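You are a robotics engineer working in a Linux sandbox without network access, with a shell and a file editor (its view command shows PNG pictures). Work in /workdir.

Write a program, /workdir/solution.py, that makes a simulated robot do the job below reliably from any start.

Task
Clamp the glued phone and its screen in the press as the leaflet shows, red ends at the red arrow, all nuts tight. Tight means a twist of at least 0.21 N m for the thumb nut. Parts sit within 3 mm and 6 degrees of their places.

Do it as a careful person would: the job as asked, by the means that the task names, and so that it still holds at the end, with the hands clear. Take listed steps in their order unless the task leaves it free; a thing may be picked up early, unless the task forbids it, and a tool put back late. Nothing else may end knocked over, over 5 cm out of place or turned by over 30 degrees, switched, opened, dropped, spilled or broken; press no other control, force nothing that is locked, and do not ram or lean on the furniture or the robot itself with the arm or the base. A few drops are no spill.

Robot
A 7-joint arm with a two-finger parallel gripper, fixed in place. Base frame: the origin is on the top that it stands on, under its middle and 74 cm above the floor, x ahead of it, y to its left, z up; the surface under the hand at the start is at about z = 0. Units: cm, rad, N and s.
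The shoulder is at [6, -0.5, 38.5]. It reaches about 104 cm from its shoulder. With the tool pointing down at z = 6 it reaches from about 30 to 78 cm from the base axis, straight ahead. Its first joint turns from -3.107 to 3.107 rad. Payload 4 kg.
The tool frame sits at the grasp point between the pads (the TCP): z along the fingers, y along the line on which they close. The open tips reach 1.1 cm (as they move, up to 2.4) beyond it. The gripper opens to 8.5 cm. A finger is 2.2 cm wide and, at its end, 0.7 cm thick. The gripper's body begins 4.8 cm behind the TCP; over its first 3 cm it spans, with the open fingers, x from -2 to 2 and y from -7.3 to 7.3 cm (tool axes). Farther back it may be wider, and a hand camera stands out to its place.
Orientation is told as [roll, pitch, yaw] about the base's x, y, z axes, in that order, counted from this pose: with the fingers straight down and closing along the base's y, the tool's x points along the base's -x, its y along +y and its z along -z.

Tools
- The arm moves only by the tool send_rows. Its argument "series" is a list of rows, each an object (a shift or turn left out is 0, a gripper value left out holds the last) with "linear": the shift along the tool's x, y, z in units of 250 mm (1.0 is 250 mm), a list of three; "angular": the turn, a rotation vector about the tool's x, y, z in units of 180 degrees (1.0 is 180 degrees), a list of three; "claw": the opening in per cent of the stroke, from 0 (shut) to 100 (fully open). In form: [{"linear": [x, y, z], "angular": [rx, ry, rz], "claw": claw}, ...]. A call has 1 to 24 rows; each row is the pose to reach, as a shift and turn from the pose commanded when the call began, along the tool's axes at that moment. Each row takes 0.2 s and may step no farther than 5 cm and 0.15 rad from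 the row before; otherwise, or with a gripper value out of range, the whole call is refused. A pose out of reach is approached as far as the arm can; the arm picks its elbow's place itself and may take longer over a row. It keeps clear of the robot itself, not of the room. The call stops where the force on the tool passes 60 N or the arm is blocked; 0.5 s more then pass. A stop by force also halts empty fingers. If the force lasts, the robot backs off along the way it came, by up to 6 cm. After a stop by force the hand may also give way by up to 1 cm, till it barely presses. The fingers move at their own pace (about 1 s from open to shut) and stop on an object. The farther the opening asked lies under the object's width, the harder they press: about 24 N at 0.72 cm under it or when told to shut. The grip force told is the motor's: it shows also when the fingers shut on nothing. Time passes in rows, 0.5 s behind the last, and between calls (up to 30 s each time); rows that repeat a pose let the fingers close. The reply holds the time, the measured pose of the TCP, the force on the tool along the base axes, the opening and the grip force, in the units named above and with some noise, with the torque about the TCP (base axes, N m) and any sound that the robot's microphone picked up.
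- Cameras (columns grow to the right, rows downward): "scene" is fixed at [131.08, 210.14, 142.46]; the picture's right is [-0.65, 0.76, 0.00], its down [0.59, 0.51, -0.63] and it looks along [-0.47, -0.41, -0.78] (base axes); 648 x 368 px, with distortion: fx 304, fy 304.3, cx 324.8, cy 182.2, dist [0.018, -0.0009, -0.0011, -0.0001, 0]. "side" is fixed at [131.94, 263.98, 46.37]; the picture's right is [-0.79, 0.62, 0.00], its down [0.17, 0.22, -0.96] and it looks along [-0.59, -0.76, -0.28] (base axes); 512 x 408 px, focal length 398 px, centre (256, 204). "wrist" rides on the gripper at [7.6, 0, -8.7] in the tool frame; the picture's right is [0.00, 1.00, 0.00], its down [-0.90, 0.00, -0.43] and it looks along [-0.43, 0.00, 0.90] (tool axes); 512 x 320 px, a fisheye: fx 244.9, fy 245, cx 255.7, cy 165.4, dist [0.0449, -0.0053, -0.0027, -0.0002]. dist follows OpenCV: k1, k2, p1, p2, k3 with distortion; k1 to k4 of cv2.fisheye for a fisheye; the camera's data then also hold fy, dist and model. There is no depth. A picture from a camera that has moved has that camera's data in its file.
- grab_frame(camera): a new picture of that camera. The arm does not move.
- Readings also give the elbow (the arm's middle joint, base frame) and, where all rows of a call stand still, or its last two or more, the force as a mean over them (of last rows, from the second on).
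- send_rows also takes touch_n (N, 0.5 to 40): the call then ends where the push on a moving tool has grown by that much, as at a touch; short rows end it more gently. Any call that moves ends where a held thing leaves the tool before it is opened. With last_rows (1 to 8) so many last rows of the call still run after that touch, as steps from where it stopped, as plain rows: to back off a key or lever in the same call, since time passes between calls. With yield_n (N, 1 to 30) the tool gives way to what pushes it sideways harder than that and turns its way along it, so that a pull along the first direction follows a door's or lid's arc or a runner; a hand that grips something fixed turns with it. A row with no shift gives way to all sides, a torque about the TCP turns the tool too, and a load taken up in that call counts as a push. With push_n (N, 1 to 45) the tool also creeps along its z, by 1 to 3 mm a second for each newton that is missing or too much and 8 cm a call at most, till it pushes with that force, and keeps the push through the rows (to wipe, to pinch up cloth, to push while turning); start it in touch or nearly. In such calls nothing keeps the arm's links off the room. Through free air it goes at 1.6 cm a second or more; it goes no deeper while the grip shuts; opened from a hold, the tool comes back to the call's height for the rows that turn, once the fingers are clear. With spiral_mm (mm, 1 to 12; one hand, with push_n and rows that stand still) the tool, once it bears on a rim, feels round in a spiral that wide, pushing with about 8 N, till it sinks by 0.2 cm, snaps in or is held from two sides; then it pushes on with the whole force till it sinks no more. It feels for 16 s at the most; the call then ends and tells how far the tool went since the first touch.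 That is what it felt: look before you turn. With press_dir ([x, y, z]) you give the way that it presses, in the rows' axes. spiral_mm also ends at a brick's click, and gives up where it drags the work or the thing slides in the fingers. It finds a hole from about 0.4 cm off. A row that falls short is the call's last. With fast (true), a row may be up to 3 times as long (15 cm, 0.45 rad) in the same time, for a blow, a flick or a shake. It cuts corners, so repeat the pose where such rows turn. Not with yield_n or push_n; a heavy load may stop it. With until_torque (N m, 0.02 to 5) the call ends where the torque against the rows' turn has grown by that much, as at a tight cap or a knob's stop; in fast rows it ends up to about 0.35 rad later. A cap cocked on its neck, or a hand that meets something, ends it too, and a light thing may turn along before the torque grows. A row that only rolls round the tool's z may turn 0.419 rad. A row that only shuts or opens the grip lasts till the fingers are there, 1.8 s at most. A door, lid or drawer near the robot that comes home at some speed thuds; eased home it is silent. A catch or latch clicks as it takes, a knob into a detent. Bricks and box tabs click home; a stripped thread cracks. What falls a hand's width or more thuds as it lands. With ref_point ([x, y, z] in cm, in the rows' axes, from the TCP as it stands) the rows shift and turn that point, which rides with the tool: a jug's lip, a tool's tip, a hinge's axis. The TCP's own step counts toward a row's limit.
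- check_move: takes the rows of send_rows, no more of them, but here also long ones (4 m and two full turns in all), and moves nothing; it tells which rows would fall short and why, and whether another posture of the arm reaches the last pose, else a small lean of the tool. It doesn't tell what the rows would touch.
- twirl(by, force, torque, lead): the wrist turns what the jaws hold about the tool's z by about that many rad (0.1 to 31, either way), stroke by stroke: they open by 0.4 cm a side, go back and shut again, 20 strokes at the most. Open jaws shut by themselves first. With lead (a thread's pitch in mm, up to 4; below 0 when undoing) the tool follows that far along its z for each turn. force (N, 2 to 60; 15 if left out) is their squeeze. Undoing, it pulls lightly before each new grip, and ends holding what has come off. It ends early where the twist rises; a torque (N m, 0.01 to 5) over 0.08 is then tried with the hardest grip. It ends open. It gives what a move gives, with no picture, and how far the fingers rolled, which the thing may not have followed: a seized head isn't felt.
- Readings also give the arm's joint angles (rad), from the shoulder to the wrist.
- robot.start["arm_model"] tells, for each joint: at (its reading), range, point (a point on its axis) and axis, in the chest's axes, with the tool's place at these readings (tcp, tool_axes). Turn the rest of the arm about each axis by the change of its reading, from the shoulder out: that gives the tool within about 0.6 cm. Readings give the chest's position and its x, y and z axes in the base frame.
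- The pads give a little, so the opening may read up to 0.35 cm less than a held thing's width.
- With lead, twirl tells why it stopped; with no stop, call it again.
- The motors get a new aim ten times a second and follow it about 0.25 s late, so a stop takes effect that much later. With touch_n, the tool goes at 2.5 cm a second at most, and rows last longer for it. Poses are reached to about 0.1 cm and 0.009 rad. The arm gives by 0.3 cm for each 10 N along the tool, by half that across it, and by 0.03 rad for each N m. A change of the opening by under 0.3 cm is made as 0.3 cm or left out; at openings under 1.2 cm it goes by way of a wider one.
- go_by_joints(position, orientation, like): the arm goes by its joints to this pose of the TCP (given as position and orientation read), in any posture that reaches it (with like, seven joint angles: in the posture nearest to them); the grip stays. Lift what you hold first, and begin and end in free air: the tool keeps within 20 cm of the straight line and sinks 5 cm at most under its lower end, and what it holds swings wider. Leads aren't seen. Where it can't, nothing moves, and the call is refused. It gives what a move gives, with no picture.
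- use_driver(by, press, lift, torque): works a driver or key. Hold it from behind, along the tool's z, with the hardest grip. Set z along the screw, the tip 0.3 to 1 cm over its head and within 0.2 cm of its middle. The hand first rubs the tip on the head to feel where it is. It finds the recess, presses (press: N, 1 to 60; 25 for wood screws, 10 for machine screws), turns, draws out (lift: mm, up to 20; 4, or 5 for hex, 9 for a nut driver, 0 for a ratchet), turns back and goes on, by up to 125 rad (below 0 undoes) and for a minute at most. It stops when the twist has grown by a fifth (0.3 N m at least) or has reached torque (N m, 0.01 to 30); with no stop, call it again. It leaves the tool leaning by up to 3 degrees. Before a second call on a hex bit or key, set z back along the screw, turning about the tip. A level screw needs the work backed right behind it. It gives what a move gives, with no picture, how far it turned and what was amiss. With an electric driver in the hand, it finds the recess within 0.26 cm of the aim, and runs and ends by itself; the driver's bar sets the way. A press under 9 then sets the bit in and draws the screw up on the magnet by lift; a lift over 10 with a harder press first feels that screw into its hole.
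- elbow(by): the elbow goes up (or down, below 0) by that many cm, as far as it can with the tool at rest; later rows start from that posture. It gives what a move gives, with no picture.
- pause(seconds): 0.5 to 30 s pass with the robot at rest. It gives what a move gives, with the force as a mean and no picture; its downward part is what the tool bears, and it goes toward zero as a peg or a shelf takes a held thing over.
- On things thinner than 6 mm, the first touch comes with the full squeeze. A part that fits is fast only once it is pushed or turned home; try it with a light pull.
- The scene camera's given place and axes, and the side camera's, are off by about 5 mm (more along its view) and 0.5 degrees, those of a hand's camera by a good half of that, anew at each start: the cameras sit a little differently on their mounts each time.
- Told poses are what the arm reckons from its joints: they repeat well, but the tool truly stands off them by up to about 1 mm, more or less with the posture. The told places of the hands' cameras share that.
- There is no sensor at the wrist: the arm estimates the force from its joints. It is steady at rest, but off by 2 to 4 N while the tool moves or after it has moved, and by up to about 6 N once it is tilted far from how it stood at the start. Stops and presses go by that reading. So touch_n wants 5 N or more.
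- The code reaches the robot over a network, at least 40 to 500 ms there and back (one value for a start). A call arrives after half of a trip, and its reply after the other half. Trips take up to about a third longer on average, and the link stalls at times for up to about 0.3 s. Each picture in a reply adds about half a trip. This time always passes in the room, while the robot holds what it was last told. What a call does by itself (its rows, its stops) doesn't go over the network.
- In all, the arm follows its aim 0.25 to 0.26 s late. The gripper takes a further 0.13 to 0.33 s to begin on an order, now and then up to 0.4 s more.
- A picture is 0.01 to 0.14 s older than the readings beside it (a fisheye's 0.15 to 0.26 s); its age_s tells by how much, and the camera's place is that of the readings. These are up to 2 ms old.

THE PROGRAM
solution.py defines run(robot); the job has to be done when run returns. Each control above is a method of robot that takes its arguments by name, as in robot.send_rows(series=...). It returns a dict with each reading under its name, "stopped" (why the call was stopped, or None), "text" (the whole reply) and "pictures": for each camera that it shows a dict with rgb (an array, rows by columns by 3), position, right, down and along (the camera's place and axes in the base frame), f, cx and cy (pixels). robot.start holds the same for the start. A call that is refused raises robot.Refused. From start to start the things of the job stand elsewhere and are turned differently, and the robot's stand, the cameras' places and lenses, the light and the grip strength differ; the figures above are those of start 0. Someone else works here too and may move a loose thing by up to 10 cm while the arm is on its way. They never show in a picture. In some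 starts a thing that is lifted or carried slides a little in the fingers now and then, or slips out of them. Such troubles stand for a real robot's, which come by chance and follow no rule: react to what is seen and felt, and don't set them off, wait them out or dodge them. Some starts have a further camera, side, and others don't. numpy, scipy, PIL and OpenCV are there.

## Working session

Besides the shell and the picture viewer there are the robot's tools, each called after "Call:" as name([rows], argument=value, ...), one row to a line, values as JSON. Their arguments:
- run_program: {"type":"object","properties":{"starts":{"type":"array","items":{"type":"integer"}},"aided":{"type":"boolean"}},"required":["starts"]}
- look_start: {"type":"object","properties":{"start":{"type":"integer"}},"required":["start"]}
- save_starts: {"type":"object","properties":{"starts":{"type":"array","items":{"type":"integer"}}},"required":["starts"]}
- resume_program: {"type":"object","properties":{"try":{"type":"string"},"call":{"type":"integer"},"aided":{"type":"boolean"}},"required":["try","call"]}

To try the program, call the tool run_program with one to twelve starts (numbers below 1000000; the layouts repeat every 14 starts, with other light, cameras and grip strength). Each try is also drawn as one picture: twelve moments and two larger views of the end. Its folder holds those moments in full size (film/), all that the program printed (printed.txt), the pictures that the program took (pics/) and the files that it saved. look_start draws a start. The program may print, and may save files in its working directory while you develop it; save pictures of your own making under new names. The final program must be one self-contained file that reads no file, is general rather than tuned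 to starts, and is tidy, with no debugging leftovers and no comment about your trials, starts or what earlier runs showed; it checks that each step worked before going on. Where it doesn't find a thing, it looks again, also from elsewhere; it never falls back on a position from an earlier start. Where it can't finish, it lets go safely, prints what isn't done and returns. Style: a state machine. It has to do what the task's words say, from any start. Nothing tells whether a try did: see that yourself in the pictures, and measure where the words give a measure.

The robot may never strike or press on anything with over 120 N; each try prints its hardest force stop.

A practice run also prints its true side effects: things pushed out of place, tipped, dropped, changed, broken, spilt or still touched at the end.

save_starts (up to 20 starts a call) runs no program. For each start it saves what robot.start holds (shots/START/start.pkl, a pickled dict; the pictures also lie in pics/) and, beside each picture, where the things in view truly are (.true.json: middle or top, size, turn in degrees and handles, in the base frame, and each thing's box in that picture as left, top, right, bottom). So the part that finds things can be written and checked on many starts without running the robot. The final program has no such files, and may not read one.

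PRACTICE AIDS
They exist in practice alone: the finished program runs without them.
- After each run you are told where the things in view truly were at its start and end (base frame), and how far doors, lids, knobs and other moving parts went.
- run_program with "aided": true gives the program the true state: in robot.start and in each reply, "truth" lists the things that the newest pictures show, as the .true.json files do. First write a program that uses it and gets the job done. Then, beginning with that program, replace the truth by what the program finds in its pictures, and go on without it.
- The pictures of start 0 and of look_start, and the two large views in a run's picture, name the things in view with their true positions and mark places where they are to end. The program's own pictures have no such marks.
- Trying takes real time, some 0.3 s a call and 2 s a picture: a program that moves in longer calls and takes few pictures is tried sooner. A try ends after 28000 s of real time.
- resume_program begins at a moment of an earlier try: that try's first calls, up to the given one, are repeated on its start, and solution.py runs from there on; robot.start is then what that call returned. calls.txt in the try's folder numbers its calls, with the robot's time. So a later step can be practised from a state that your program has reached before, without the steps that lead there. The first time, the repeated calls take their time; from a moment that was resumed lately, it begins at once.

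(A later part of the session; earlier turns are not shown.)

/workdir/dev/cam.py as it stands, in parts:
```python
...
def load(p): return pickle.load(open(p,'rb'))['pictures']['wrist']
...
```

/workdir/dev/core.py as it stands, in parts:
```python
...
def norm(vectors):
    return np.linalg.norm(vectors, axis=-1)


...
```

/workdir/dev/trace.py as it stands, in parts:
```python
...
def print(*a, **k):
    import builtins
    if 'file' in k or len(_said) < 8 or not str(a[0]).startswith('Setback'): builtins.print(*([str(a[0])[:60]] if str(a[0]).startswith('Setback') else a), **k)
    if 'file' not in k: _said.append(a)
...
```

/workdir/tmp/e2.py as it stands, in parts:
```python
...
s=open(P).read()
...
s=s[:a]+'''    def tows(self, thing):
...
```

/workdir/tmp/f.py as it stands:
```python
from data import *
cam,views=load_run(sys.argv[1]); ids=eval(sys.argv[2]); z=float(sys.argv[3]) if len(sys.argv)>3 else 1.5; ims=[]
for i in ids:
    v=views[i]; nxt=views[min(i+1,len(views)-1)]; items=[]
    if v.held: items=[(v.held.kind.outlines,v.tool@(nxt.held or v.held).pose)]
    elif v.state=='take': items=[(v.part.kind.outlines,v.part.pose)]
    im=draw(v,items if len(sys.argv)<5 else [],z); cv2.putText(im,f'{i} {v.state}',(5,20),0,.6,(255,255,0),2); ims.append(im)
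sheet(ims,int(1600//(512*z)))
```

```bash
cd /workdir; cat dev/src/60_bench.py
```

```text
# ---------------------------------------------------------------------------- what is known of the bench

HEADROOM = 4.3  # the arm travels higher than anything small that may stand about
CAMERA_SLACK = (0.3, 0.3, 0.6, 0.01, 0.01, 0.01)


class Bench:
    """Takes the pictures and keeps what they tell of the room, the loose things and the press."""

    def __init__(self, arm):
        self.arm = arm
        self.camera = Camera(arm.robot.start['pictures']['wrist'], arm.pose)
        self.table, self.walls = None, []
        self.things = []
        self.seated = []  # the parts in the press, posed in the base's frame
        self.held = None  # the part in the hand, posed in the tool's frame
        self.viewpoints = []

    def every(self, *kinds):
        return [thing for thing in self.things if thing.kind in kinds]

    @property
    def base(self):
        return self.every(BASE)[0]

    @property
    def stack(self):
        return [Thing(part.kind, self.base.pose @ part.pose) for part in self.seated]

    def in_press(self, kind):
        return [part for part in self.seated if part.kind is kind]

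    def others(self, thing):
        return [other for other in self.things + self.stack if other is not thing]

    def blockers(self):
        """What may stand in the way of a look."""
        press = self.stack if self.every(BASE) else []
        return STAND + [solid.moved(thing.pose) for thing in self.every(LEAFLET, CARTON) + press for solid in thing.kind.opaque]

    def obstacles(self, without=None):
        return STAND + self.walls + [CEILING] + solids_of(self.others(without))

    def airspace(self):
        floor = HEADROOM if self.every(LEAFLET) else TALLEST
        solids = [solid for solid in self.obstacles() if solid.top > floor]
        return Space(self.arm.kinematics, solids + [FLOOR.moved(shift(Z * floor))], self.arm.opening,
                     self.held.solids if self.held else ())

    def look(self):
        self.arm.rest()
        picture = self.arm.robot.grab_frame(camera='wrist')['pictures']['wrist']
        return View(self.camera, picture, self.arm.pose, self.arm.opening)

    def look_from(self, tools, costs):
        """Takes a picture from the best of these tool poses, given what each costs besides its posture."""
        space = self.airspace()
        clear = np.isfinite(costs) & (space.hand_gap(tools) > 2)
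        order = np.flatnonzero(clear)[np.argsort(costs[clear])][:80]
        if not len(order):
            raise Trouble('there is no free place to look from')
        joints, strain = self.arm.postures(tools[order], space)
        best = np.argmin(strain + costs[order])
        if not np.isfinite(strain[best]):
            raise Trouble('no place to look from is in reach')
        self.arm.travel(joints[best], space)
        return self.look()

    def look_at(self, point, distance, bearing):
        """A picture of the point from about that distance, with the camera on about that side."""
        yaw, pitch, farther = grid(np.arange(-6, 6) * math.pi / 6, (-0.9, -0.6, -0.3, 0, 0.3, 0.6), (1, 1.4, 2)).T
        aim = apply(self.camera.mount, np.multiply.outer(distance * farther, (0, -0.1, 1)))
        tools = shift(point) @ about(Z, bearing + yaw) @ DOWNWARD @ about(Y, pitch) @ shift(-aim)
        eyes = (tools @ self.camera.mount)[:, :3, 3]
        hidden = np.array([any(solid.hides(eye, point + Z) for solid in self.blockers()) for eye in eyes])
        slant = np.arccos(unit(eyes - point)[:, 2])
        return self.look_from(tools, np.abs(yaw) + 2 * np.maximum(0, slant - 0.45) + 2 * (farther - 1) + 5 * hidden)

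    def look_around(self):
        """Three pictures from high up, which tell where the table and the walls are."""
        x, y = self.arm.pose[:2, 3] - self.arm.kinematics.shoulder[:2]
        azimuth = np.clip(math.atan2(y, x), -1, 1)
        x, y = self.arm.kinematics.shoulder[:2] + 42 * np.array([math.cos(azimuth), math.sin(azimuth)])
        views = [self.look_from((level(x, y, 42, azimuth + yaw) @ DOWNWARD)[None], np.zeros(1))
                 for yaw in np.array([2, 0, -2]) * math.copysign(1, self.arm.joints[6])]
        self.camera.balance(views)
        self.measure_room(views)
        return views

    def measure_room(self, views):
        self.table = find_table(views)
        self.walls = find_walls(self.table, views)

    def look_over(self, views, count):
        """These pictures and more, up to the count, until they cover the table."""
        while len(views) < count and (view := self.next_view(views)):
            views = views + [view]
            if not self.things:
                self.measure_room(views)
        return views

    def next_view(self, views):
        """A picture from where most is to be seen that these views leave out; None if little is left."""
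        shoulder = self.arm.kinematics.shoulder * (1, 1, 0)
        cells = grid(np.arange(-100, 120, 6), np.arange(-110, 110, 6), [0])
        cells = cells[(self.table.distance(cells) < 3) & (norm(cells - shoulder) < 110) & (STAND[1].distance(cells) > 1)]
        cells[::3, 2] = 9
        blockers = self.blockers()

        def quality(eye):
            local = apply(invert(eye), cells)
            seen = sample(self.camera.mask(STROKE), self.camera.pixels(local))
            for solid in blockers:
                seen *= ~solid.hides(eye[:3, 3], cells)
            return seen * np.minimum(1, 50 ** 2 * eye[2, 3] / norm(local) ** 3)

        radius, azimuth, yaw, pitch = grid((32, 46, 60, 72), np.arange(-2.1, 2.2, 0.3), np.arange(-2, 2.1), (0, 0.45, -0.45)).T
        tools = shift(shoulder + 34 * Z) @ about(Z, azimuth) @ shift(np.outer(radius, X)) @ about(Z, yaw) @ DOWNWARD @ about(Y, pitch)
        tools = tools[self.table.distance(tools[:, :3, 3] * (1, 1, 0)) < 5]
        for earlier in self.viewpoints[-12:]:
            tools = tools[apart(tools, earlier) > 8]
        have = sum(quality(view.eye) for view in views) + np.zeros(len(cells))
        gains = np.array([np.minimum(quality(eye), np.maximum(0, 2 - have)) @ np.exp(-have) for eye in tools @ self.camera.mount])
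        if gains.max(initial=0) < 8:
            return None
        view = self.look_from(tools, -2.5 * np.log(gains + 1e-3))
        self.viewpoints.append(view.tool)
        return view

    def calibrate(self, views):
        """Finds the base and, from its holes and edges, how the camera sits on the hand."""
        results, before = [], self.camera.correction
        for rough, score in spot(BASE, views, self.table, self.blockers())[:4]:
            self.camera.correction = np.eye(4)
            pose, support = fit(BASE.outlines, rough.pose, views, rough.slack, self.blockers(), 1.5, camera_slack=CAMERA_SLACK)
            results.append((support > 0.7, score, pose, self.camera.correction))
        found, _, pose, correction = max(results, key=lambda result: result[:2], default=(False,) * 4)
        self.camera.correction = correction if found else before
        if not found:
            raise Trouble('the base is not to be seen')
        self.things = [thing for thing in self.things if thing.kind is not BASE] + [Thing(BASE, pose)]

    def take_stock(self, kinds, views, area, fallen=False):
        """Looks for those things of these kinds that are not yet known."""
        covered = [part for part in self.stack if part.kind in FLATS][:-1]
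        for kind in kinds:
            if self.missing(kind):
                others = self.things + [part for part in self.stack if all((part.pose != low.pose).any() for low in covered)]
                self.things += locate(kind, views, area, self.blockers(), others, fallen)[:self.missing(kind)]

    def missing(self, kind):
        return kind.count - sum(thing.kind is kind for thing in self.things + self.seated + [self.held] * bool(self.held))

    def review(self, views, area):
        """Brings what is known of the area up to date: what is gone is forgotten, and what is missing is looked for."""
        views = [self.past_load(view) for view in views]

        def is_in_view(thing):
            return area.distance(thing.middle) < 0 and any(view.shows(thing.middle + Z, self.blockers()) for view in views)

        if is_in_view(self.base) and not self.follow_press(views):
            self.find_press(views)
        for thing in filter(is_in_view, self.every(TRAY, RACK)):
            if not self.follow(thing, views):
                found = locate(thing.kind, views, self.table, self.blockers(), [])
                thing.pose = next((other.pose for other in found if apart(other.pose, thing.pose) < 12), thing.pose)
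        for thing in filter(is_in_view, self.every(*PARTS)):
            if not self.follow(thing, views):
                self.things.remove(thing)
        self.take_stock(PARTS, views, area, fallen=True)

    def follow(self, thing, views):
        """Measures a loose thing anew; returns whether the pictures show it about where it was."""
        blockers = self.blockers() + self.base.solids[1:]
        seen, support = thing.measured(views, blockers, 0.9)
        if support < 0.55:
            return False
        thing.pose = seen.pose
        if not thing.kind.is_round:
            beneath = [other for other in self.others(thing) if other.middle[2] < thing.middle[2]]
            pose, other = fit(thing.kind.outlines, thing.resting(beneath), views, (0.3, 0.3, 0.04, 0.002, 0.002, 0.03), blockers, 0.4)
            if other > support - 0.12:
                thing.pose = pose
        return True

    def past_load(self, view):
        return view.without([solid.moved(self.held.pose) for solid in self.held.kind.opaque]) if self.held else view

    def measure_press(self, pose, views, reach):
        covered = self.in_press(PLATE)  # the plate dims what is under it
        marks = self.in_press(BUSH) + self.in_press(NUT) if covered else self.in_press(PEG)
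        marks = [part.kind.outlines[0].moved(part.pose) for part in marks]
        outlines = (BASE.outlines[:1] if covered else BASE.outlines) + marks
        solids = BASE.body + [solid.moved(part.pose) for part in self.seated for solid in part.kind.opaque]
        blockers = STAND + solids_of(self.every(LEAFLET, CARTON)) + [solid.moved(pose) for solid in solids]
        return fit(outlines, pose, views, (reach, reach, 0.05, 0, 0, 0.06 * reach), blockers, reach)

    def follow_press(self, views):
        """Measures the base, with the parts in it, anew; returns whether it is about where it was."""
        pose, support = self.measure_press(self.base.pose, [self.past_load(view) for view in views], 0.5)
        if support > 0.5:
            self.base.pose = pose
        return support > 0.5

    def find_press(self, views):
        """Finds the base again after it has been moved."""
        roughs = spot(BASE, views, self.table, STAND)[:4]
        pose, support = max((self.measure_press(rough.pose, views, 1.5) for rough, _ in roughs),
                            key=lambda pair: pair[1], default=(None, 0))
        if support < 0.5:
            raise Trouble('the base is not to be seen')
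        self.base.pose = pose

    def follow_held(self, view):
        """Measures how the part sits in the fingers; returns whether the picture shows it there."""
        kind = self.held.kind
        pads = view.tool @ shift(Z * (tip_reach(view.opening) - 0.5))
        slack = (0.4, 0.02, 0.4, 0.01, 0.1, 0.1 if kind is PLATE else 0.01)
        squash = np.diag([1, view.opening / kind.width if kind is PAD else 1, 1, 1])
        outlines = [outline.moved(squash) for outline in kind.outlines]
        pose, support = fit(outlines, view.tool @ self.held.pose, [view], slack, reach=0.7, frame=pads)
        if support > 0.5:
            self.held.pose = invert(view.tool) @ pose
        return support > 0.5
```

```bash
cd /workdir; cat > tmp/lc <<'E'
#!/bin/sh
# lc RUN fromcall tocall : compact log between call numbers, no fits unless $4
./lg $1 | awk -v a=$2 -v b=$3 -v f=$4 '{ if (match($0,/#[0-9]+/)) n=substr($0,RSTART+1,RLENGTH-1)+0; if (n>=a && n<=b && (f!="" || $1!="fit") && $1!="KEY") print }' | sed -e 's/ g [0-9.]* op/ op/; s/ ([0-9]*s)//; s/ left [0-9]*//; s/ t [0-9]* \[/ [/' | cut -c1-${W:-150}
E
chmod +x tmp/lc; tmp/lc 022_start42 284 345
```

```text
  #284  {'push_n': 6} [41.75,32.3,4.84] F [-2,-1,5] op 1.4 
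  #287  {'claw': 27} [41.75,32.3,4.84] F [-2,0,1] op 2.27 
  #288   [41.58,32.26,13.94] F [-2,1,1] op 2.27 
CONFIRM #288 peg
CHOOSE #290 peg
  move cost 1.9 at [41.6,32.3,4.8] lean 30 q [0.6,1,0,1.2,-0.2,1.4,-0.4] 
CHOOSE #290 pad
  move cost 0.2 at [59.8,8.5,2.1] lean 0 q [0.2,0.9,0,1.5,0,0.8,0] 
TAKE #290 pad
  #291  {'claw': 90} [41.59,32.27,13.91] F [-2,1,1] op 7.75 
  #295  {t10} [59.79,8.51,6.5] F [0,0,2] op 7.72 
  #298  {t10} [59.75,8.46,3.72] F [-1,2,1] op 7.72 
  #299  {t8} [59.75,8.45,2.14] F [-2,2,1] op 7.72 
  #300  {'claw': 56} [59.78,8.45,2.22] F [-1,-1,5] op 5.6 
  #301   [59.84,8.48,13.03] F [0,1,1] op 5.6 
CARRY #301 pad
   SOUND thud
   SOUND thud
  move cost 0.2 at [42.3,27.1,3.6] lean 0 q [0.2,0.9,-0.6,1.8,0.7,0.7,-1.7] 
SEAT #305 pad
  #308  {t10} [42.17,27.03,7.38] F [0,0,2] op 5.6 
  #311  {t10} [42.18,27.06,6.89] F [-2,-1,1] op 5.6 
  #312  {t10} [42.16,27.11,3.69] F [0,0,0] op 5.6 
  #315  {'claw': 79} [42.17,27.1,3.67] F [0,0,1] op 6.72 
  #316   [42.24,27.12,12] F [0,-3,1] op 6.72 
CONFIRM #316 pad
CHOOSE #318 pad
  move cost 0.2 at [42.3,27.1,3.6] lean 0 q [0.2,0.9,-0.6,1.8,0.7,0.7,-1.7] 
CHOOSE #318 phone
  move cost 0.2 at [63.8,40.2,3.4] lean 0 q [0.6,1.2,0,0.6,0,1.3,0] 
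TAKE #318 phone
  #319  {'claw': 91} [42.24,27.14,11.99] F [0,-2,1] op 7.8 
  #324  {t10} [63.78,40.12,7.64] F [-1,-1,3] op 7.8 
  #327  {t10} [63.83,40.09,4.9] F [-2,0,2] op 7.8 
  #328  {t8} [63.74,40.15,3.26] F [-1,1,2] op 7.8 
  #329  {'claw': 57} [63.79,40.17,3.34] F [0,1,1] op 5.88 
  #330   [63.81,40.21,14.37] F [0,0,1] op 5.88 
CARRY #330 phone
  #335 go_by_joints  [43.2,26.98,12.24] F [-2,1,0] op 4.8 the held thingthe tool
AFTER_SETBACK #335 phone the held thing left the tool
RECOVER #335 phone
CHOOSE #335 phone
EXAMINE #335 phone
  things [('phone',[41.7,23.4,2.7],17,'err [-0.1,-0.06,0.06] yaw 1.0 tilt 17.0/17')]
  missing {} walls 2
CHOOSE #345 phone
  move cost 0.4 at [41.5,23,4.3] lean 17 q [0.8,0.6,0.5,2.2,-1.3,0.5,0.3] 
TAKE #345 phone
```

```bash
cd /workdir; ./py tmp/f.py 022_start42 "[68,69,72,73,74,75]" 1
```

```text
(no output)
```

View /workdir/tmp/a.png

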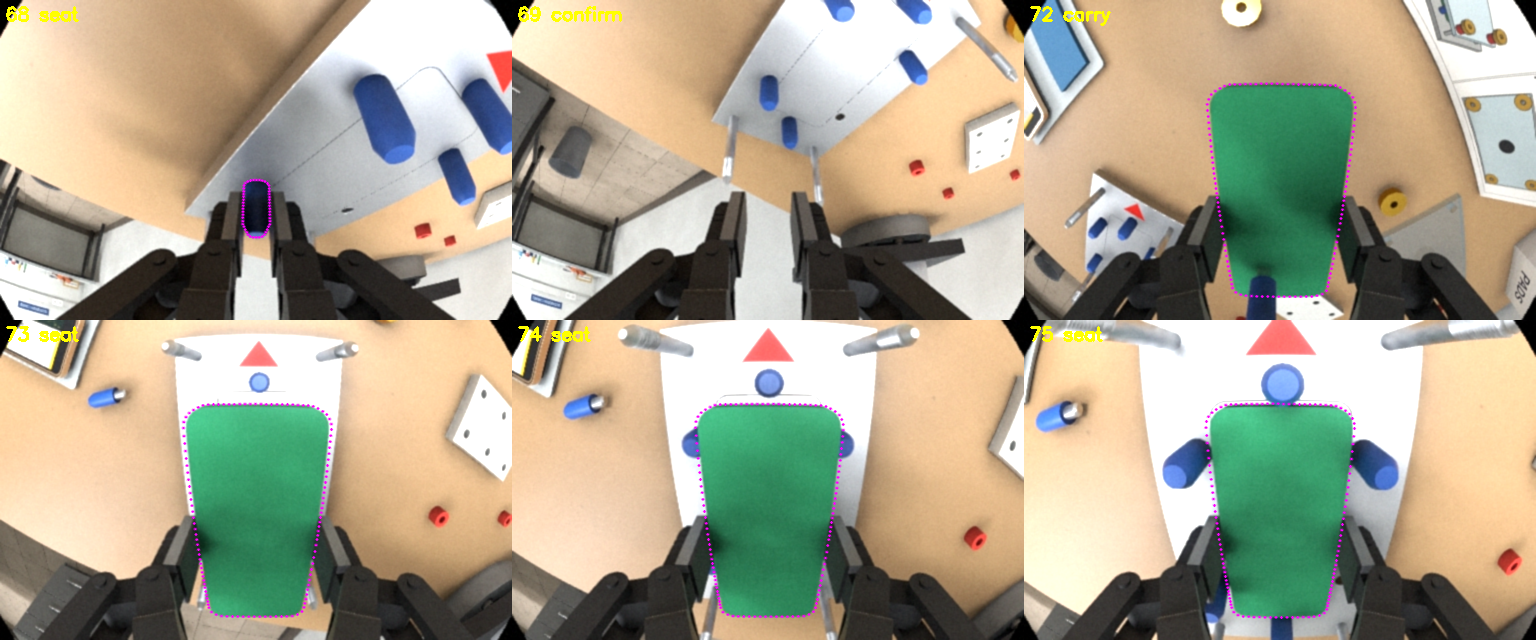

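```bash
cd /workdir; cat > tmp/pv.py <<'E'
import pickle,sys,glob,numpy as np
name,run,a,b=sys.argv[1],sys.argv[2],int(sys.argv[3]),int(sys.argv[4])
V=pickle.load(open(glob.glob(f'runs/{run}*')[0]+'/views.pkl','rb'))['views']
for i in range(a,b+1):
    v=V[i]; print(i,v['call'],v['state'],'tool',v['tool'][:3,3].round(1).tolist(),' '.join(f"{t['centre']}t{t['tilt']}".replace(' ','') for t in v['truth'] if name in t['name'] and (len(sys.argv)<6 or np.linalg.norm(np.array(t['centre'][:2])-eval(sys.argv[5]))<eval(sys.argv[6]) or t['centre'][2]>5)))
E
./py tmp/pv.py peg 022_start42 44 73 "(40,23.5)" 5; tmp/lc 022_start42 183 200
```

```text
44 185 seat tool [37.3, 25.3, 4.6] [37.0,25.3,2.3]t1
45 189 confirm tool [37.2, 25.3, 13.8] [37.0,25.3,2.3]t0
46 194 take tool [28.6, -2.8, 15.1] 
47 197 take tool [27.9, -3.1, 8.6] 
48 203 carry tool [28.5, -2.8, 15.0] [28.3,-3.0,12.7]t0
49 207 examine tool [35.8, 5.4, 16.0] [37.0,25.3,2.3]t0
50 211 examine tool [39.6, 7.4, 25.4] [37.0,25.3,2.3]t0
51 215 examine tool [35.3, 7.5, 16.0] [37.0,25.3,2.3]t0
52 220 take tool [56.2, 9.1, 16.1] 
53 225 examine tool [54.4, 12.1, 15.6] 
54 228 examine tool [60.8, 10.0, 25.4] [37.0,25.3,2.3]t0
55 231 examine tool [56.4, 10.3, 16.0] [37.0,25.3,2.3]t0
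56 235 take tool [39.1, 24.6, 16.5] [37.0,25.3,2.3]t0
57 238 take tool [38.0, 25.1, 9.7] [37.0,25.3,2.3]t0
58 244 carry tool [39.1, 24.6, 16.5] [38.6,24.7,13.9]t1
59 247 seat tool [44.4, 21.8, 14.1] [44.1,22.0,11.5]t2
60 250 seat tool [44.4, 21.9, 6.7] [44.1,22.2,4.1]t1
61 255 seat tool [44.5, 21.8, 5.0] [44.2,22.0,2.3]t2
62 259 confirm tool [44.4, 21.7, 13.8] [44.2,22.0,2.3]t0
63 264 take tool [28.9, -5.2, 13.3] [44.2,22.0,2.3]t0
64 267 take tool [30.4, -2.3, 7.6] [44.2,22.0,2.3]t0
65 273 carry tool [28.8, -5.2, 13.3] [30.0,-3.0,11.7]t90 [44.2,22.0,2.3]t0
66 278 seat tool [41.6, 32.3, 14.1] [40.0,32.1,11.6]t1 [44.2,22.0,2.3]t0
67 281 seat tool [41.7, 32.4, 6.9] [44.2,22.0,2.3]t0
68 286 seat tool [41.8, 32.3, 4.8] [44.2,22.0,2.3]t0
69 290 confirm tool [41.6, 32.3, 13.9] [44.2,22.0,2.3]t0
70 294 take tool [59.8, 8.5, 13.1] 
71 297 take tool [59.8, 8.5, 6.5] 
72 303 carry tool [59.8, 8.5, 13.0] [56.3,8.9,13.7]t0 [44.2,22.0,2.3]t0
73 307 seat tool [42.3, 27.1, 12.0] 
  #183  {'push_n': 6} [37.26,25.26,4.55] F [-3,0,5] op 1.4 
  #186  {'claw': 27} [37.25,25.25,4.55] F [-3,1,1] op 2.27 
  #187   [37.2,25.28,13.77] F [-2,-1,1] op 2.27 
CONFIRM #187 peg
CHOOSE #189 peg
  move cost 1.9 at [37.2,25.2,4.5] lean 13 q [0.6,0.7,0,1.8,-0.2,0.8,-0.5] 
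CHOOSE #189 peg
  move cost 2.0 at [27.7,-3.6,4.2] lean 12 q [-0.5,0.6,-0.7,2.4,0.9,0.7,-0.2] 
TAKE #189 peg
  #190  {'claw': 39} [37.18,25.28,13.76] F [-2,-1,1] op 3.27 
  #195  {t10} [27.84,-3.13,8.53] F [-1,-1,3] op 3.27 
  #198  {t10} [27.69,-3.24,5.71] F [-3,1,3] op 3.27 
  #199  {t8} [27.58,-3.45,4.24] F [-3,1,2] op 3.27 
  #200  {'claw': 5} [27.6,-3.45,4.26] F [-2,1,3] op 1.4 
```

```bash
cd /workdir; tmp/lc 022_start42 216 236 f | grep -v "^CHOOSE" | head -24; echo ======; tmp/lc 022_start48 338 420 | grep -v "^CHOOSE\|t10}" | head -60
```

```text
  #216  {'claw': 39} [35.26,7.51,15.96] F [-1,0,3] op 3.35 
  fit peg v52x1 s=0.29 d=[0.02,-0.17,-0.01] r=[0,0,0] z=1.08 err [0.01,0.02,0.08] yaw 0.0 tilt 0.0/0
AFTER_SETBACK #220 peg the peg is not where it was
RECOVER #220 peg
  #221  {'claw': 39} [56.18,9.09,16.08] F [0,1,2] op 3.33 
  #222   [56.18,9.09,16.08] F [0,1,2] op 3.33 
EXAMINE #222 peg
  things [('peg',[37.8,24.9,3.5],0,'err [0.79,-0.39,0.97] yaw 0.0 tilt 0.0/0')]
  missing {} walls 2
  move cost 2.5 at [38,24.9,5.5] lean 12 q [0.6,0.7,0.1,1.8,-0.2,0.8,-0.6] 
TAKE #231 peg
  #232  {'claw': 39} [56.4,10.29,16.01] F [-1,1,3] op 3.33 
  fit peg v56x1 s=0.96 d=[-0.37,0.37,-0.07] r=[0,0,0.2] z=1.30 err [0.42,-0.02,0.9] yaw 0.0 tilt 0.0/0
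  fit peg v56x1 s=0.96 d=[-0.04,0.01,-0.08] r=[0,0,0.2] z=1.22 err [0.37,0,0.82] yaw 0.0 tilt 0.0/0
  #236  {t10} [37.99,25.12,9.71] F [0,0,1] op 3.33 
  fit peg v57x1 s=1.00 d=[-0.03,0.01,-0.27] r=[0,0,0.1] z=0.95 err [0.34,0.01,0.55] yaw 0.0 tilt 0.0/0
  fit peg v57x2 s=0.98 d=[-0.15,0.02,-0.21] r=[0,0,0.1] z=0.74 err [0.19,0.03,0.34] yaw 0.0 tilt 0.0/0
======
SEAT #342 screen
AFTER_SETBACK #351 screen the screen has left the fingers
RECOVER #351 screen
  #352  {'claw': 79} [37.52,-1.83,5.37] F [-1,1,0] op 6.8 
  #353   [37.47,-1.97,11.49] F [-1,1,-2] op 6.8 
EXAMINE #353 screen
  things [('screen',[37.9,-2.6,3.2],0,'err [-0.1,-0.01,-0.11] yaw -0.1 tilt 0.4/0')]
  missing {} walls 2
  move cost 0.7 at [38,-2.6,5.1] lean 12 q [-0.5,0.7,-0.7,2,0.7,0.9,-0.1] 
TAKE #367 screen
  #368  {'claw': 91} [38.06,-0.79,15.97] F [-2,0,-2] op 7.8 
  #376  {t8} [38,-2.59,5.07] F [-2,0,-1] op 7.8 
  #377  {'claw': 57} [38,-2.48,5.23] F [-2,1,4] op 5.89 
  #378   [38.93,-1.92,15.83] F [-2,1,-3] op 5.89 
CARRY #378 screen
  move cost 0.3 at [37.5,-1.9,5.2] lean 12 q [-0.4,0.8,-0.7,2.1,0.8,0.8,-0.3] 
SEAT #381 screen
  #391  {'claw': 79} [37.61,-1.99,5.25] F [-3,1,-2] op 6.8 
  #392   [37.53,-1.85,11.94] F [-3,0,-2] op 6.8 
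CONFIRM #392 screen
  move cost 0.3 at [37.5,-1.9,5.2] lean 12 q [-0.4,0.8,-0.7,2.1,0.8,0.8,-0.3] 
  move cost 1.5 at [23.2,32.3,3.1] lean 19 q [0.9,0.8,0,1.8,-0.3,0.9,-0.6] 
TAKE #394 pad
  #395  {'claw': 90} [37.52,-1.83,11.89] F [-2,0,-1] op 7.67 
AFTER_SETBACK #402 pad the pad is not where it was
RECOVER #402 pad
  #403  {'claw': 90} [23.99,32.51,7.54] F [-2,0,-1] op 7.67 
  #404   [24.91,33.15,14.03] F [-2,0,-1] op 7.67 
EXAMINE #404 pad
  things [('pad',[29,37.5,0.3],1,'err [0,-0.02,-0.2] yaw -0.5 tilt 0.6/0')]
  missing {} walls 2
  move cost 0.5 at [29.1,37.5,2.1] lean 12 q [0.9,0.8,0,1.7,-0.2,0.8,-0.5] 
TAKE #413 pad
  #414  {'claw': 90} [22.43,33.27,15.98] F [-1,1,0] op 7.67 
```

```bash
cd /workdir; ./py tmp/f.py 022_start42 "[15,52,53]" 1; cp tmp/a.png tmp/a1.png;  ./py tmp/f.py 022_start48 "[77,78,79]" 1; ./py -c "
import cv2,numpy as np; cv2.imwrite('/workdir/tmp/a.png',np.vstack([cv2.imread('/workdir/tmp/a1.png'),cv2.imread('/workdir/tmp/a.png')]))"
```

```text
(no output)
```

View /workdir/tmp/a.png

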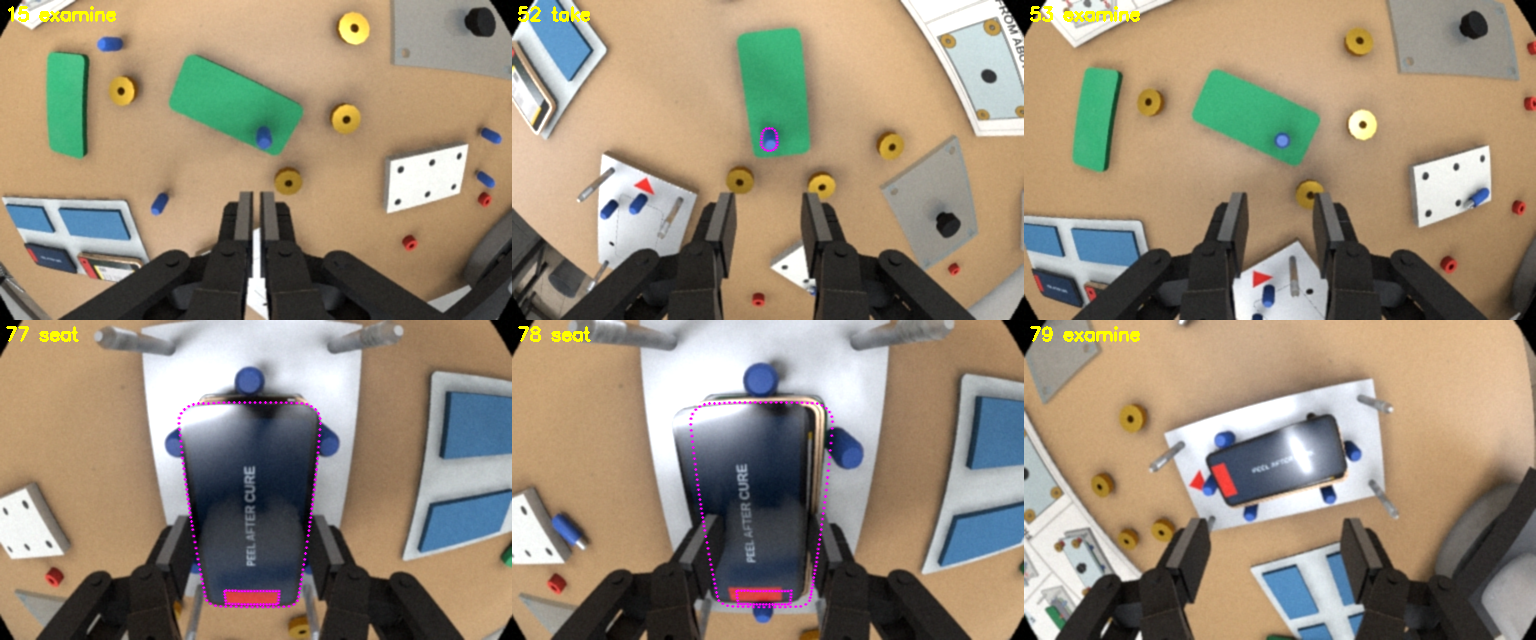

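```bash
cd /workdir; W=175 tmp/lc 022_start48 328 351 f | grep -v "^CHOOSE\|fit base"; echo =====51;  ./py tmp/pv.py screen 022_start51 76 108 | awk '{k=$7$8; if(k!=p) print; p=k}' | cut -c1-100;  tmp/lc 022_start51 380 470 | grep -v "^CHOOSE\|t10}\|move cost" | head -70 | cut -c1-130
```

```text
  #329  {t10} [1.56,33.63,6.26] F [-1,0,0] op 7.75 
  fit screen v74x1 s=0.89 d=[-0.06,-0.01,0.05] r=[-0.4,0.3,0] z=0.05 err [-0.03,0.01,0.1] yaw 0.1 tilt 0.4/0
  fit screen v74x1 s=0.89 d=[0.01,0.01,0] r=[0,0,0] z=0.00 err [-0.02,0.01,0.05] yaw 0.1 tilt 0.0/0
  fit screen v74x2 s=0.88 d=[0.01,0,0.02] r=[-0.2,0.2,0] z=0.02 err [0,0.01,0.07] yaw 0.1 tilt 0.2/0
  fit screen v74x2 s=0.88 d=[0,0,0] r=[0,0,0] z=-0.00 err [0,0.01,0.05] yaw 0.1 tilt 0.0/0
  #332  {t10} [1.52,33.56,3.45] F [-1,2,0] op 7.8 
  #333  {t8} [1.43,33.62,1.89] F [-1,0,0] op 7.75 
  #334  {'claw': 57} [1.53,33.65,1.97] F [0,0,2] op 5.89 
  #335   [1.55,33.74,12.71] F [-1,2,0] op 5.89 
CARRY #335 screen
  fit screen v75x1 s=0.90 d=[-0.08,-0.03,-0.13] r=[0,0.4,0.1] z=10.71 err [0.06,-0.01,0.06] yaw 0.2 tilt 0.6/0
  move cost 0.4 at [37.5,-2,5] lean 0 q [0.7,0.9,1.1,2.3,-1.3,0.8,-1.2] 
SEAT #342 screen
  fit screen v76x1 s=0.86 d=[-0.05,-0.02,0.03] r=[0.2,-0.2,0] z=9.80 err [-0.1,-0.08,0.05] yaw -0.4 tilt 0.3/0
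  #345  {t10} [37.5,-1.97,7.05] F [-1,0,0] op 5.89 
  fit screen v77x1 s=0.73 d=[0,0,-0.02] r=[0,0.1,0] z=5.13 err [-0.11,0,0.08] yaw 0.2 tilt 0.2/0
  #348  {t10} [37.52,-1.96,6.57] F [-1,1,0] op 5.89 
  #349  {t10} [37.53,-1.82,5.42] F [-3,3,11] op 4.91 stopped in row 11: TOUCH
AFTER_SETBACK #351 screen the screen has left the fingers
RECOVER #351 screen
=====51
76 333 seat tool [41.8, 29.2, 4.7] [76.1,52.4,1.3]t0
77 337 confirm tool [41.7, 29.0, 11.6] [76.1,52.4,1.3]t0
78 343 take tool [72.7, 50.7, 13.8] [76.1,52.4,1.3]t0
79 346 take tool [74.6, 51.5, 7.5] [76.1,52.4,1.3]t0
80 352 carry tool [72.6, 50.8, 13.6] [73.1,51.0,11.5]t0
81 357 seat tool [42.2, 29.0, 11.9] [41.6,29.1,9.8]t1
82 360 seat tool [42.2, 29.0, 7.2] [41.7,29.2,5.2]t1
83 364 seat tool [42.3, 28.9, 5.3] [41.7,29.1,3.3]t0
84 368 confirm tool [42.1, 29.0, 11.8] [41.8,29.1,3.3]t0
85 373 drag tool [82.8, 40.3, 14.0] [41.8,29.1,3.3]t0
86 384 examine tool [67.9, 40.6, 13.9] [41.8,29.1,3.3]t0
87 387 examine tool [71.2, 34.0, 25.6] [41.8,29.1,3.3]t0
88 390 examine tool [74.9, 27.4, 13.9] [41.8,29.1,3.3]t0
89 395 drag tool [77.0, 37.6, 14.1] [41.8,29.1,3.3]t0
90 406 examine tool [71.0, 32.7, 15.9] [41.8,29.1,3.3]t0
91 410 examine tool [67.3, 32.0, 25.6] [41.8,29.1,3.3]t0
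92 413 examine tool [71.0, 25.5, 13.9] [41.8,29.1,3.3]t0
93 417 drag tool [73.2, 39.0, 15.0] [41.8,29.1,3.3]t0
94 427 examine tool [62.4, 34.6, 13.9] [41.8,29.1,3.3]t0
95 430 examine tool [65.5, 27.7, 25.6] [41.8,29.1,3.3]t0
96 433 examine tool [68.8, 21.0, 13.9] [41.8,29.1,3.3]t0
97 437 take tool [69.4, 30.8, 13.6] [41.8,29.1,3.3]t0
98 440 take tool [69.2, 31.1, 7.2] [41.8,29.1,3.3]t0
99 446 carry tool [69.3, 30.9, 13.5] [41.8,29.1,3.3]t0
100 453 examine tool [44.4, 28.6, 16.0] [41.9,29.9,3.3]t0
101 456 examine tool [47.0, 32.0, 25.4] [41.9,29.9,3.3]t0
102 459 examine tool [43.0, 30.4, 15.9] [41.9,29.9,3.3]t0
103 464 take tool [43.6, 29.4, 17.1] [41.9,29.9,3.3]t0
104 467 take tool [43.3, 29.4, 10.6] [41.9,29.9,3.3]t0
105 473 carry tool [43.6, 29.4, 17.1] [41.9,29.9,3.3]t0
106 476 seat tool [41.8, 29.2, 11.6] [41.9,29.9,3.3]t0
107 479 seat tool [41.8, 29.1, 7.3] [41.9,29.9,3.3]t0
108 483 seat tool [41.9, 29.2, 5.6] [41.9,29.9,3.3]t0
  #380   [74.82,35.73,14.05] F [0,0,-2] op 0.0 
EXAMINE #380 pad
  things [('pad',[75,36.4,1.3],8,'err [0.09,-0.02,-0.14] yaw 0.1 tilt 7.8/8')]
  missing {} walls 2
DRAG #390 pad
  #391  {'claw': 0} [74.86,27.45,13.89] F [1,-1,-2] op 0.0 
  #398  {'claw': 0} [79.26,37.52,3.68] F [-1,-1,-1] op 0.0 
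  #400  {'claw': 0} [74.35,34.7,3.72] F [2,1,0] op 0.0 
  #401   [74.3,34.67,4.64] F [0,-1,-2] op 0.0 
  #402   [72.1,34.8,14.18] F [1,-1,-2] op 0.0 
EXAMINE #402 pad
  things [('pad',[71.1,34,1.3],8,'err [0,0.02,-0.04] yaw 0.9 tilt 8.0/8')]
  missing {} walls 2
DRAG #413 pad
  #414  {'claw': 0} [70.98,25.54,13.88] F [1,-1,-1] op 0.0 
  #420  {'claw': 0} [74.03,39.54,4.22] F [0,-2,-1] op 0.0 
  #422  {'claw': 0} [71.23,34.58,4.26] F [1,0,0] op 0.0 
  #423   [71.11,34.56,5.28] F [1,0,-2] op 0.0 
  #424   [70.32,34.01,15.03] F [0,0,-2] op 0.0 
EXAMINE #424 pad
  things [('pad',[69,31.5,1.1],7,'err [0.05,0,-0.14] yaw 0.2 tilt 6.9/7')]
  missing {} walls 2
TAKE #433 pad
  #434  {'claw': 90} [68.81,21,13.85] F [1,0,-2] op 7.69 
  #442  {t8} [69.07,31.28,2.89] F [1,-1,-1] op 7.69 
  #443  {'claw': 56} [69.09,31.3,2.97] F [1,-2,1] op 5.65 
  #444   [69.39,30.89,13.6] F [0,0,-3] op 5.65 
CARRY #444 pad
  #449 go_by_joints  [43.37,29.24,12.71] F [1,-1,-2] op 4.81 the held thingthe tool
AFTER_SETBACK #449 pad the held thing left the tool
RECOVER #449 pad
EXAMINE #449 pad
  things [('pad',[43.1,29.7,4.3],5,'err [0.05,0,-0.02] yaw 0.3 tilt 4.7/4')]
  missing {} walls 2
TAKE #459 pad
  #460  {'claw': 90} [43,30.41,15.95] F [0,-1,-1] op 7.69 
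  #469  {t8} [43.03,29.83,5.61] F [2,0,1] op 7.69 
  #470  {'claw': 56} [43.05,29.82,5.65] F [2,0,2] op 5.61 
```

```bash
cd /workdir; for s in 47 49 50; do echo == $s; ./lg 022_start$s | grep -B14 "missed the screen" | grep -v "^CHOOSE\|x1 s=\|^--\|claw': 9" | awk '/fit/{l=$0;next} {if(l)print l; l=""; print}' | sed -e 's/ g [0-9.]* op/ op/; s/ ([0-9]*s)//; s/ t [0-9]* \[/ [/; s/ d=.* z=/ z=/' | grep -v "t10}" | head -12 | cut -c1-130; ./lg 022_start$s | grep -B1 "^TAKE.*screen" | grep move | head -3; done
```

```text
== 47
TAKE #369 screen left 11
  fit screen v83x2 s=0.69 z=1.01 err [0,0.03,-0.05] yaw -0.2 tilt 9.0/10
  #379  {t8} [61.79,33.88,3.29] F [-2,-1,6] op 7.87 
  #380  {'claw': 57} [61.96,33.93,3.47] F [0,0,6] op 5.05 
AFTER_SETBACK #380 screen left 11 the fingers missed the screen
TAKE #437 screen left 11
  fit screen v96x2 s=0.74 z=0.97 err [-0.08,0,0.02] yaw 0.6 tilt 8.7/10
  #449  {t8} [59.1,33.85,3.3] F [-2,-1,4] op 7.81 
  #450  {'claw': 57} [59.28,33.97,3.44] F [0,0,4] op 5.05 
AFTER_SETBACK #450 screen left 11 the fingers missed the screen
TAKE #508 screen left 11
  fit screen v110x2 s=0.75 z=1.07 err [-0.03,0.08,0.02] yaw 0.4 tilt 7.9/9
  move cost 0.4 at [58.7,36.3,2.9] lean 1 q [0.6,1,0,1,0,1.1,0.3] 
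  move cost 11.2 at [61.4,34,3.2] lean 12 q [0.6,1.4,0,0.3,0,1.7,0.4] 
  move cost 16.9 at [58.7,34,3.2] lean 12 q [0.5,0.9,0,1.4,-0.3,0.8,0.6] 
== 49
TAKE #288 screen left 11
  fit screen v69x2 s=0.83 z=0.88 err [-0.04,-0.06,0.03] yaw 0.5 tilt 7.5/8
  #298  {t8} [-12.06,35.66,2.79] F [0,1,-2] op 7.8 
  #299  {'claw': 57} [-12.14,35.76,3] F [-1,1,4] op 4.87 
AFTER_SETBACK #299 screen left 11 the fingers missed the screen
  move cost 0.8 at [-11.9,35.7,2.6] lean 7 q [1.5,1,-1,2,1.1,1,-0.4] 
  move cost 1.1 at [-12,36.5,2.9] lean 20 q [1.6,1.3,-1.3,1.6,1.2,1.6,-0.3] 
== 50
TAKE #339 screen left 11
  fit screen v77x2 s=0.71 z=1.14 err [-0.02,0,-0.02] yaw 0.7 tilt 10.3/13
  #351  {t8} [-13.79,33.03,3.43] F [-1,-3,4] op 7.83 stopped in row 6: TOUCH
  #352  {'claw': 57} [-13.82,32.9,3.57] F [-2,-4,6] op 4.95 
AFTER_SETBACK #352 screen left 11 the fingers missed the screen
TAKE #364 screen left 11
  fit screen v82x2 s=0.70 z=1.02 err [-0.03,-0.05,0.07] yaw -0.0 tilt 8.7/10
  #375  {t8} [-13.39,34.29,3.29] F [0,-1,3] op 7.8 stopped in row 6: TOUCH
  #376  {'claw': 57} [-13.42,34.3,3.57] F [-1,-4,6] op 5.01 
AFTER_SETBACK #376 screen left 11 the fingers missed the screen
TAKE #388 screen left 11
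  fit screen v87x2 s=0.71 z=1.01 err [-0.06,-0.07,0.06] yaw -0.4 tilt 8.7/10
  move cost 4.7 at [-13.7,32.9,3.1] lean 17 q [1.6,1.2,-1.4,2,1.4,1.5,-0.6] 
  move cost 2.7 at [-13.4,34.4,3] lean 15 q [1.6,1.2,-1.4,1.9,1.4,1.5,-0.5] 
  move cost 2.7 at [-12.7,36.3,3.1] lean 17 q [1.6,1.3,-1.4,1.8,1.3,1.6,-0.5] 
```

```bash
cd /workdir; ./py tmp/f.py 022_start47 "[82,83,84]" 1; cp tmp/a.png tmp/a1.png;  ./py tmp/f.py 022_start50 "[76,77,78]" 1; cp tmp/a.png tmp/a2.png; ./py tmp/f.py 022_start49 "[68,69,70]" 1; ./py -c "
import cv2,numpy as np; cv2.imwrite('/workdir/tmp/a.png',np.vstack([cv2.imread('/workdir/tmp/a%s.png'%k) for k in ('1','2','')]))"; for s in 47 49 50; do ./py tmp/pv.py screen 022_start$s 0 135 | awk '{k=$8; if(k!=p && k!="") {printf "%s %s %s | ", $1,$3,$8; p=k}}'; echo; done
```

```text
0 survey [58.8,36.3,1.3]t0 | 79 examine [61.3,34.0,1.2]t10 | 84 examine [59.9,35.3,1.1]t10 | 97 examine [58.1,36.8,1.1]t10 | 101 examine [56.0,34.3,1.2]t10 | 106 examine [56.5,34.3,1.2]t9 | 111 examine [55.2,34.8,1.2]t10 | 116 examine [55.4,35.1,1.2]t9 | 121 examine [53.8,35.3,1.2]t9 | 126 examine [52.3,35.4,1.2]t9 | 131 examine [50.8,35.4,1.2]t9 | 
0 survey [-11.8,35.8,1.0]t8 | 70 examine [-11.6,36.4,1.0]t8 | 75 carry [-13.5,37.1,11.8]t8 | 76 seat [35.8,13.8,9.9]t2 | 77 seat [35.8,13.9,5.3]t1 | 78 seat [35.9,13.8,3.3]t1 | 79 confirm [35.9,13.8,3.3]t0 | 97 seat [35.9,13.8,3.2]t0 | 98 confirm [35.9,13.8,3.3]t0 | 104 seat [35.9,13.8,3.3]t1 | 105 confirm [35.9,13.8,3.3]t0 | 111 seat [35.9,13.8,3.3]t1 | 112 confirm [35.9,13.8,3.3]t0 | 118 seat [35.9,13.8,3.3]t1 | 119 confirm [35.9,13.8,3.3]t0 | 125 seat [35.9,13.9,3.3]t1 | 126 confirm [35.9,13.9,3.3]t0 | 128 examine [37.3,14.2,3.3]t0 | 
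0 survey [-12.1,33.2,1.3]t13 | 78 examine [-11.7,34.4,1.1]t10 | 83 examine [-10.9,36.1,1.1]t10 | 88 examine [-10.8,37.1,1.1]t10 | 93 examine [-10.9,38.1,1.1]t10 | 98 examine [-11.0,38.5,1.1]t10 | 103 examine [-11.0,39.4,1.1]t10 | 113 examine [-11.1,40.3,1.1]t10 | 128 examine [-11.1,41.3,1.1]t10 | 
```

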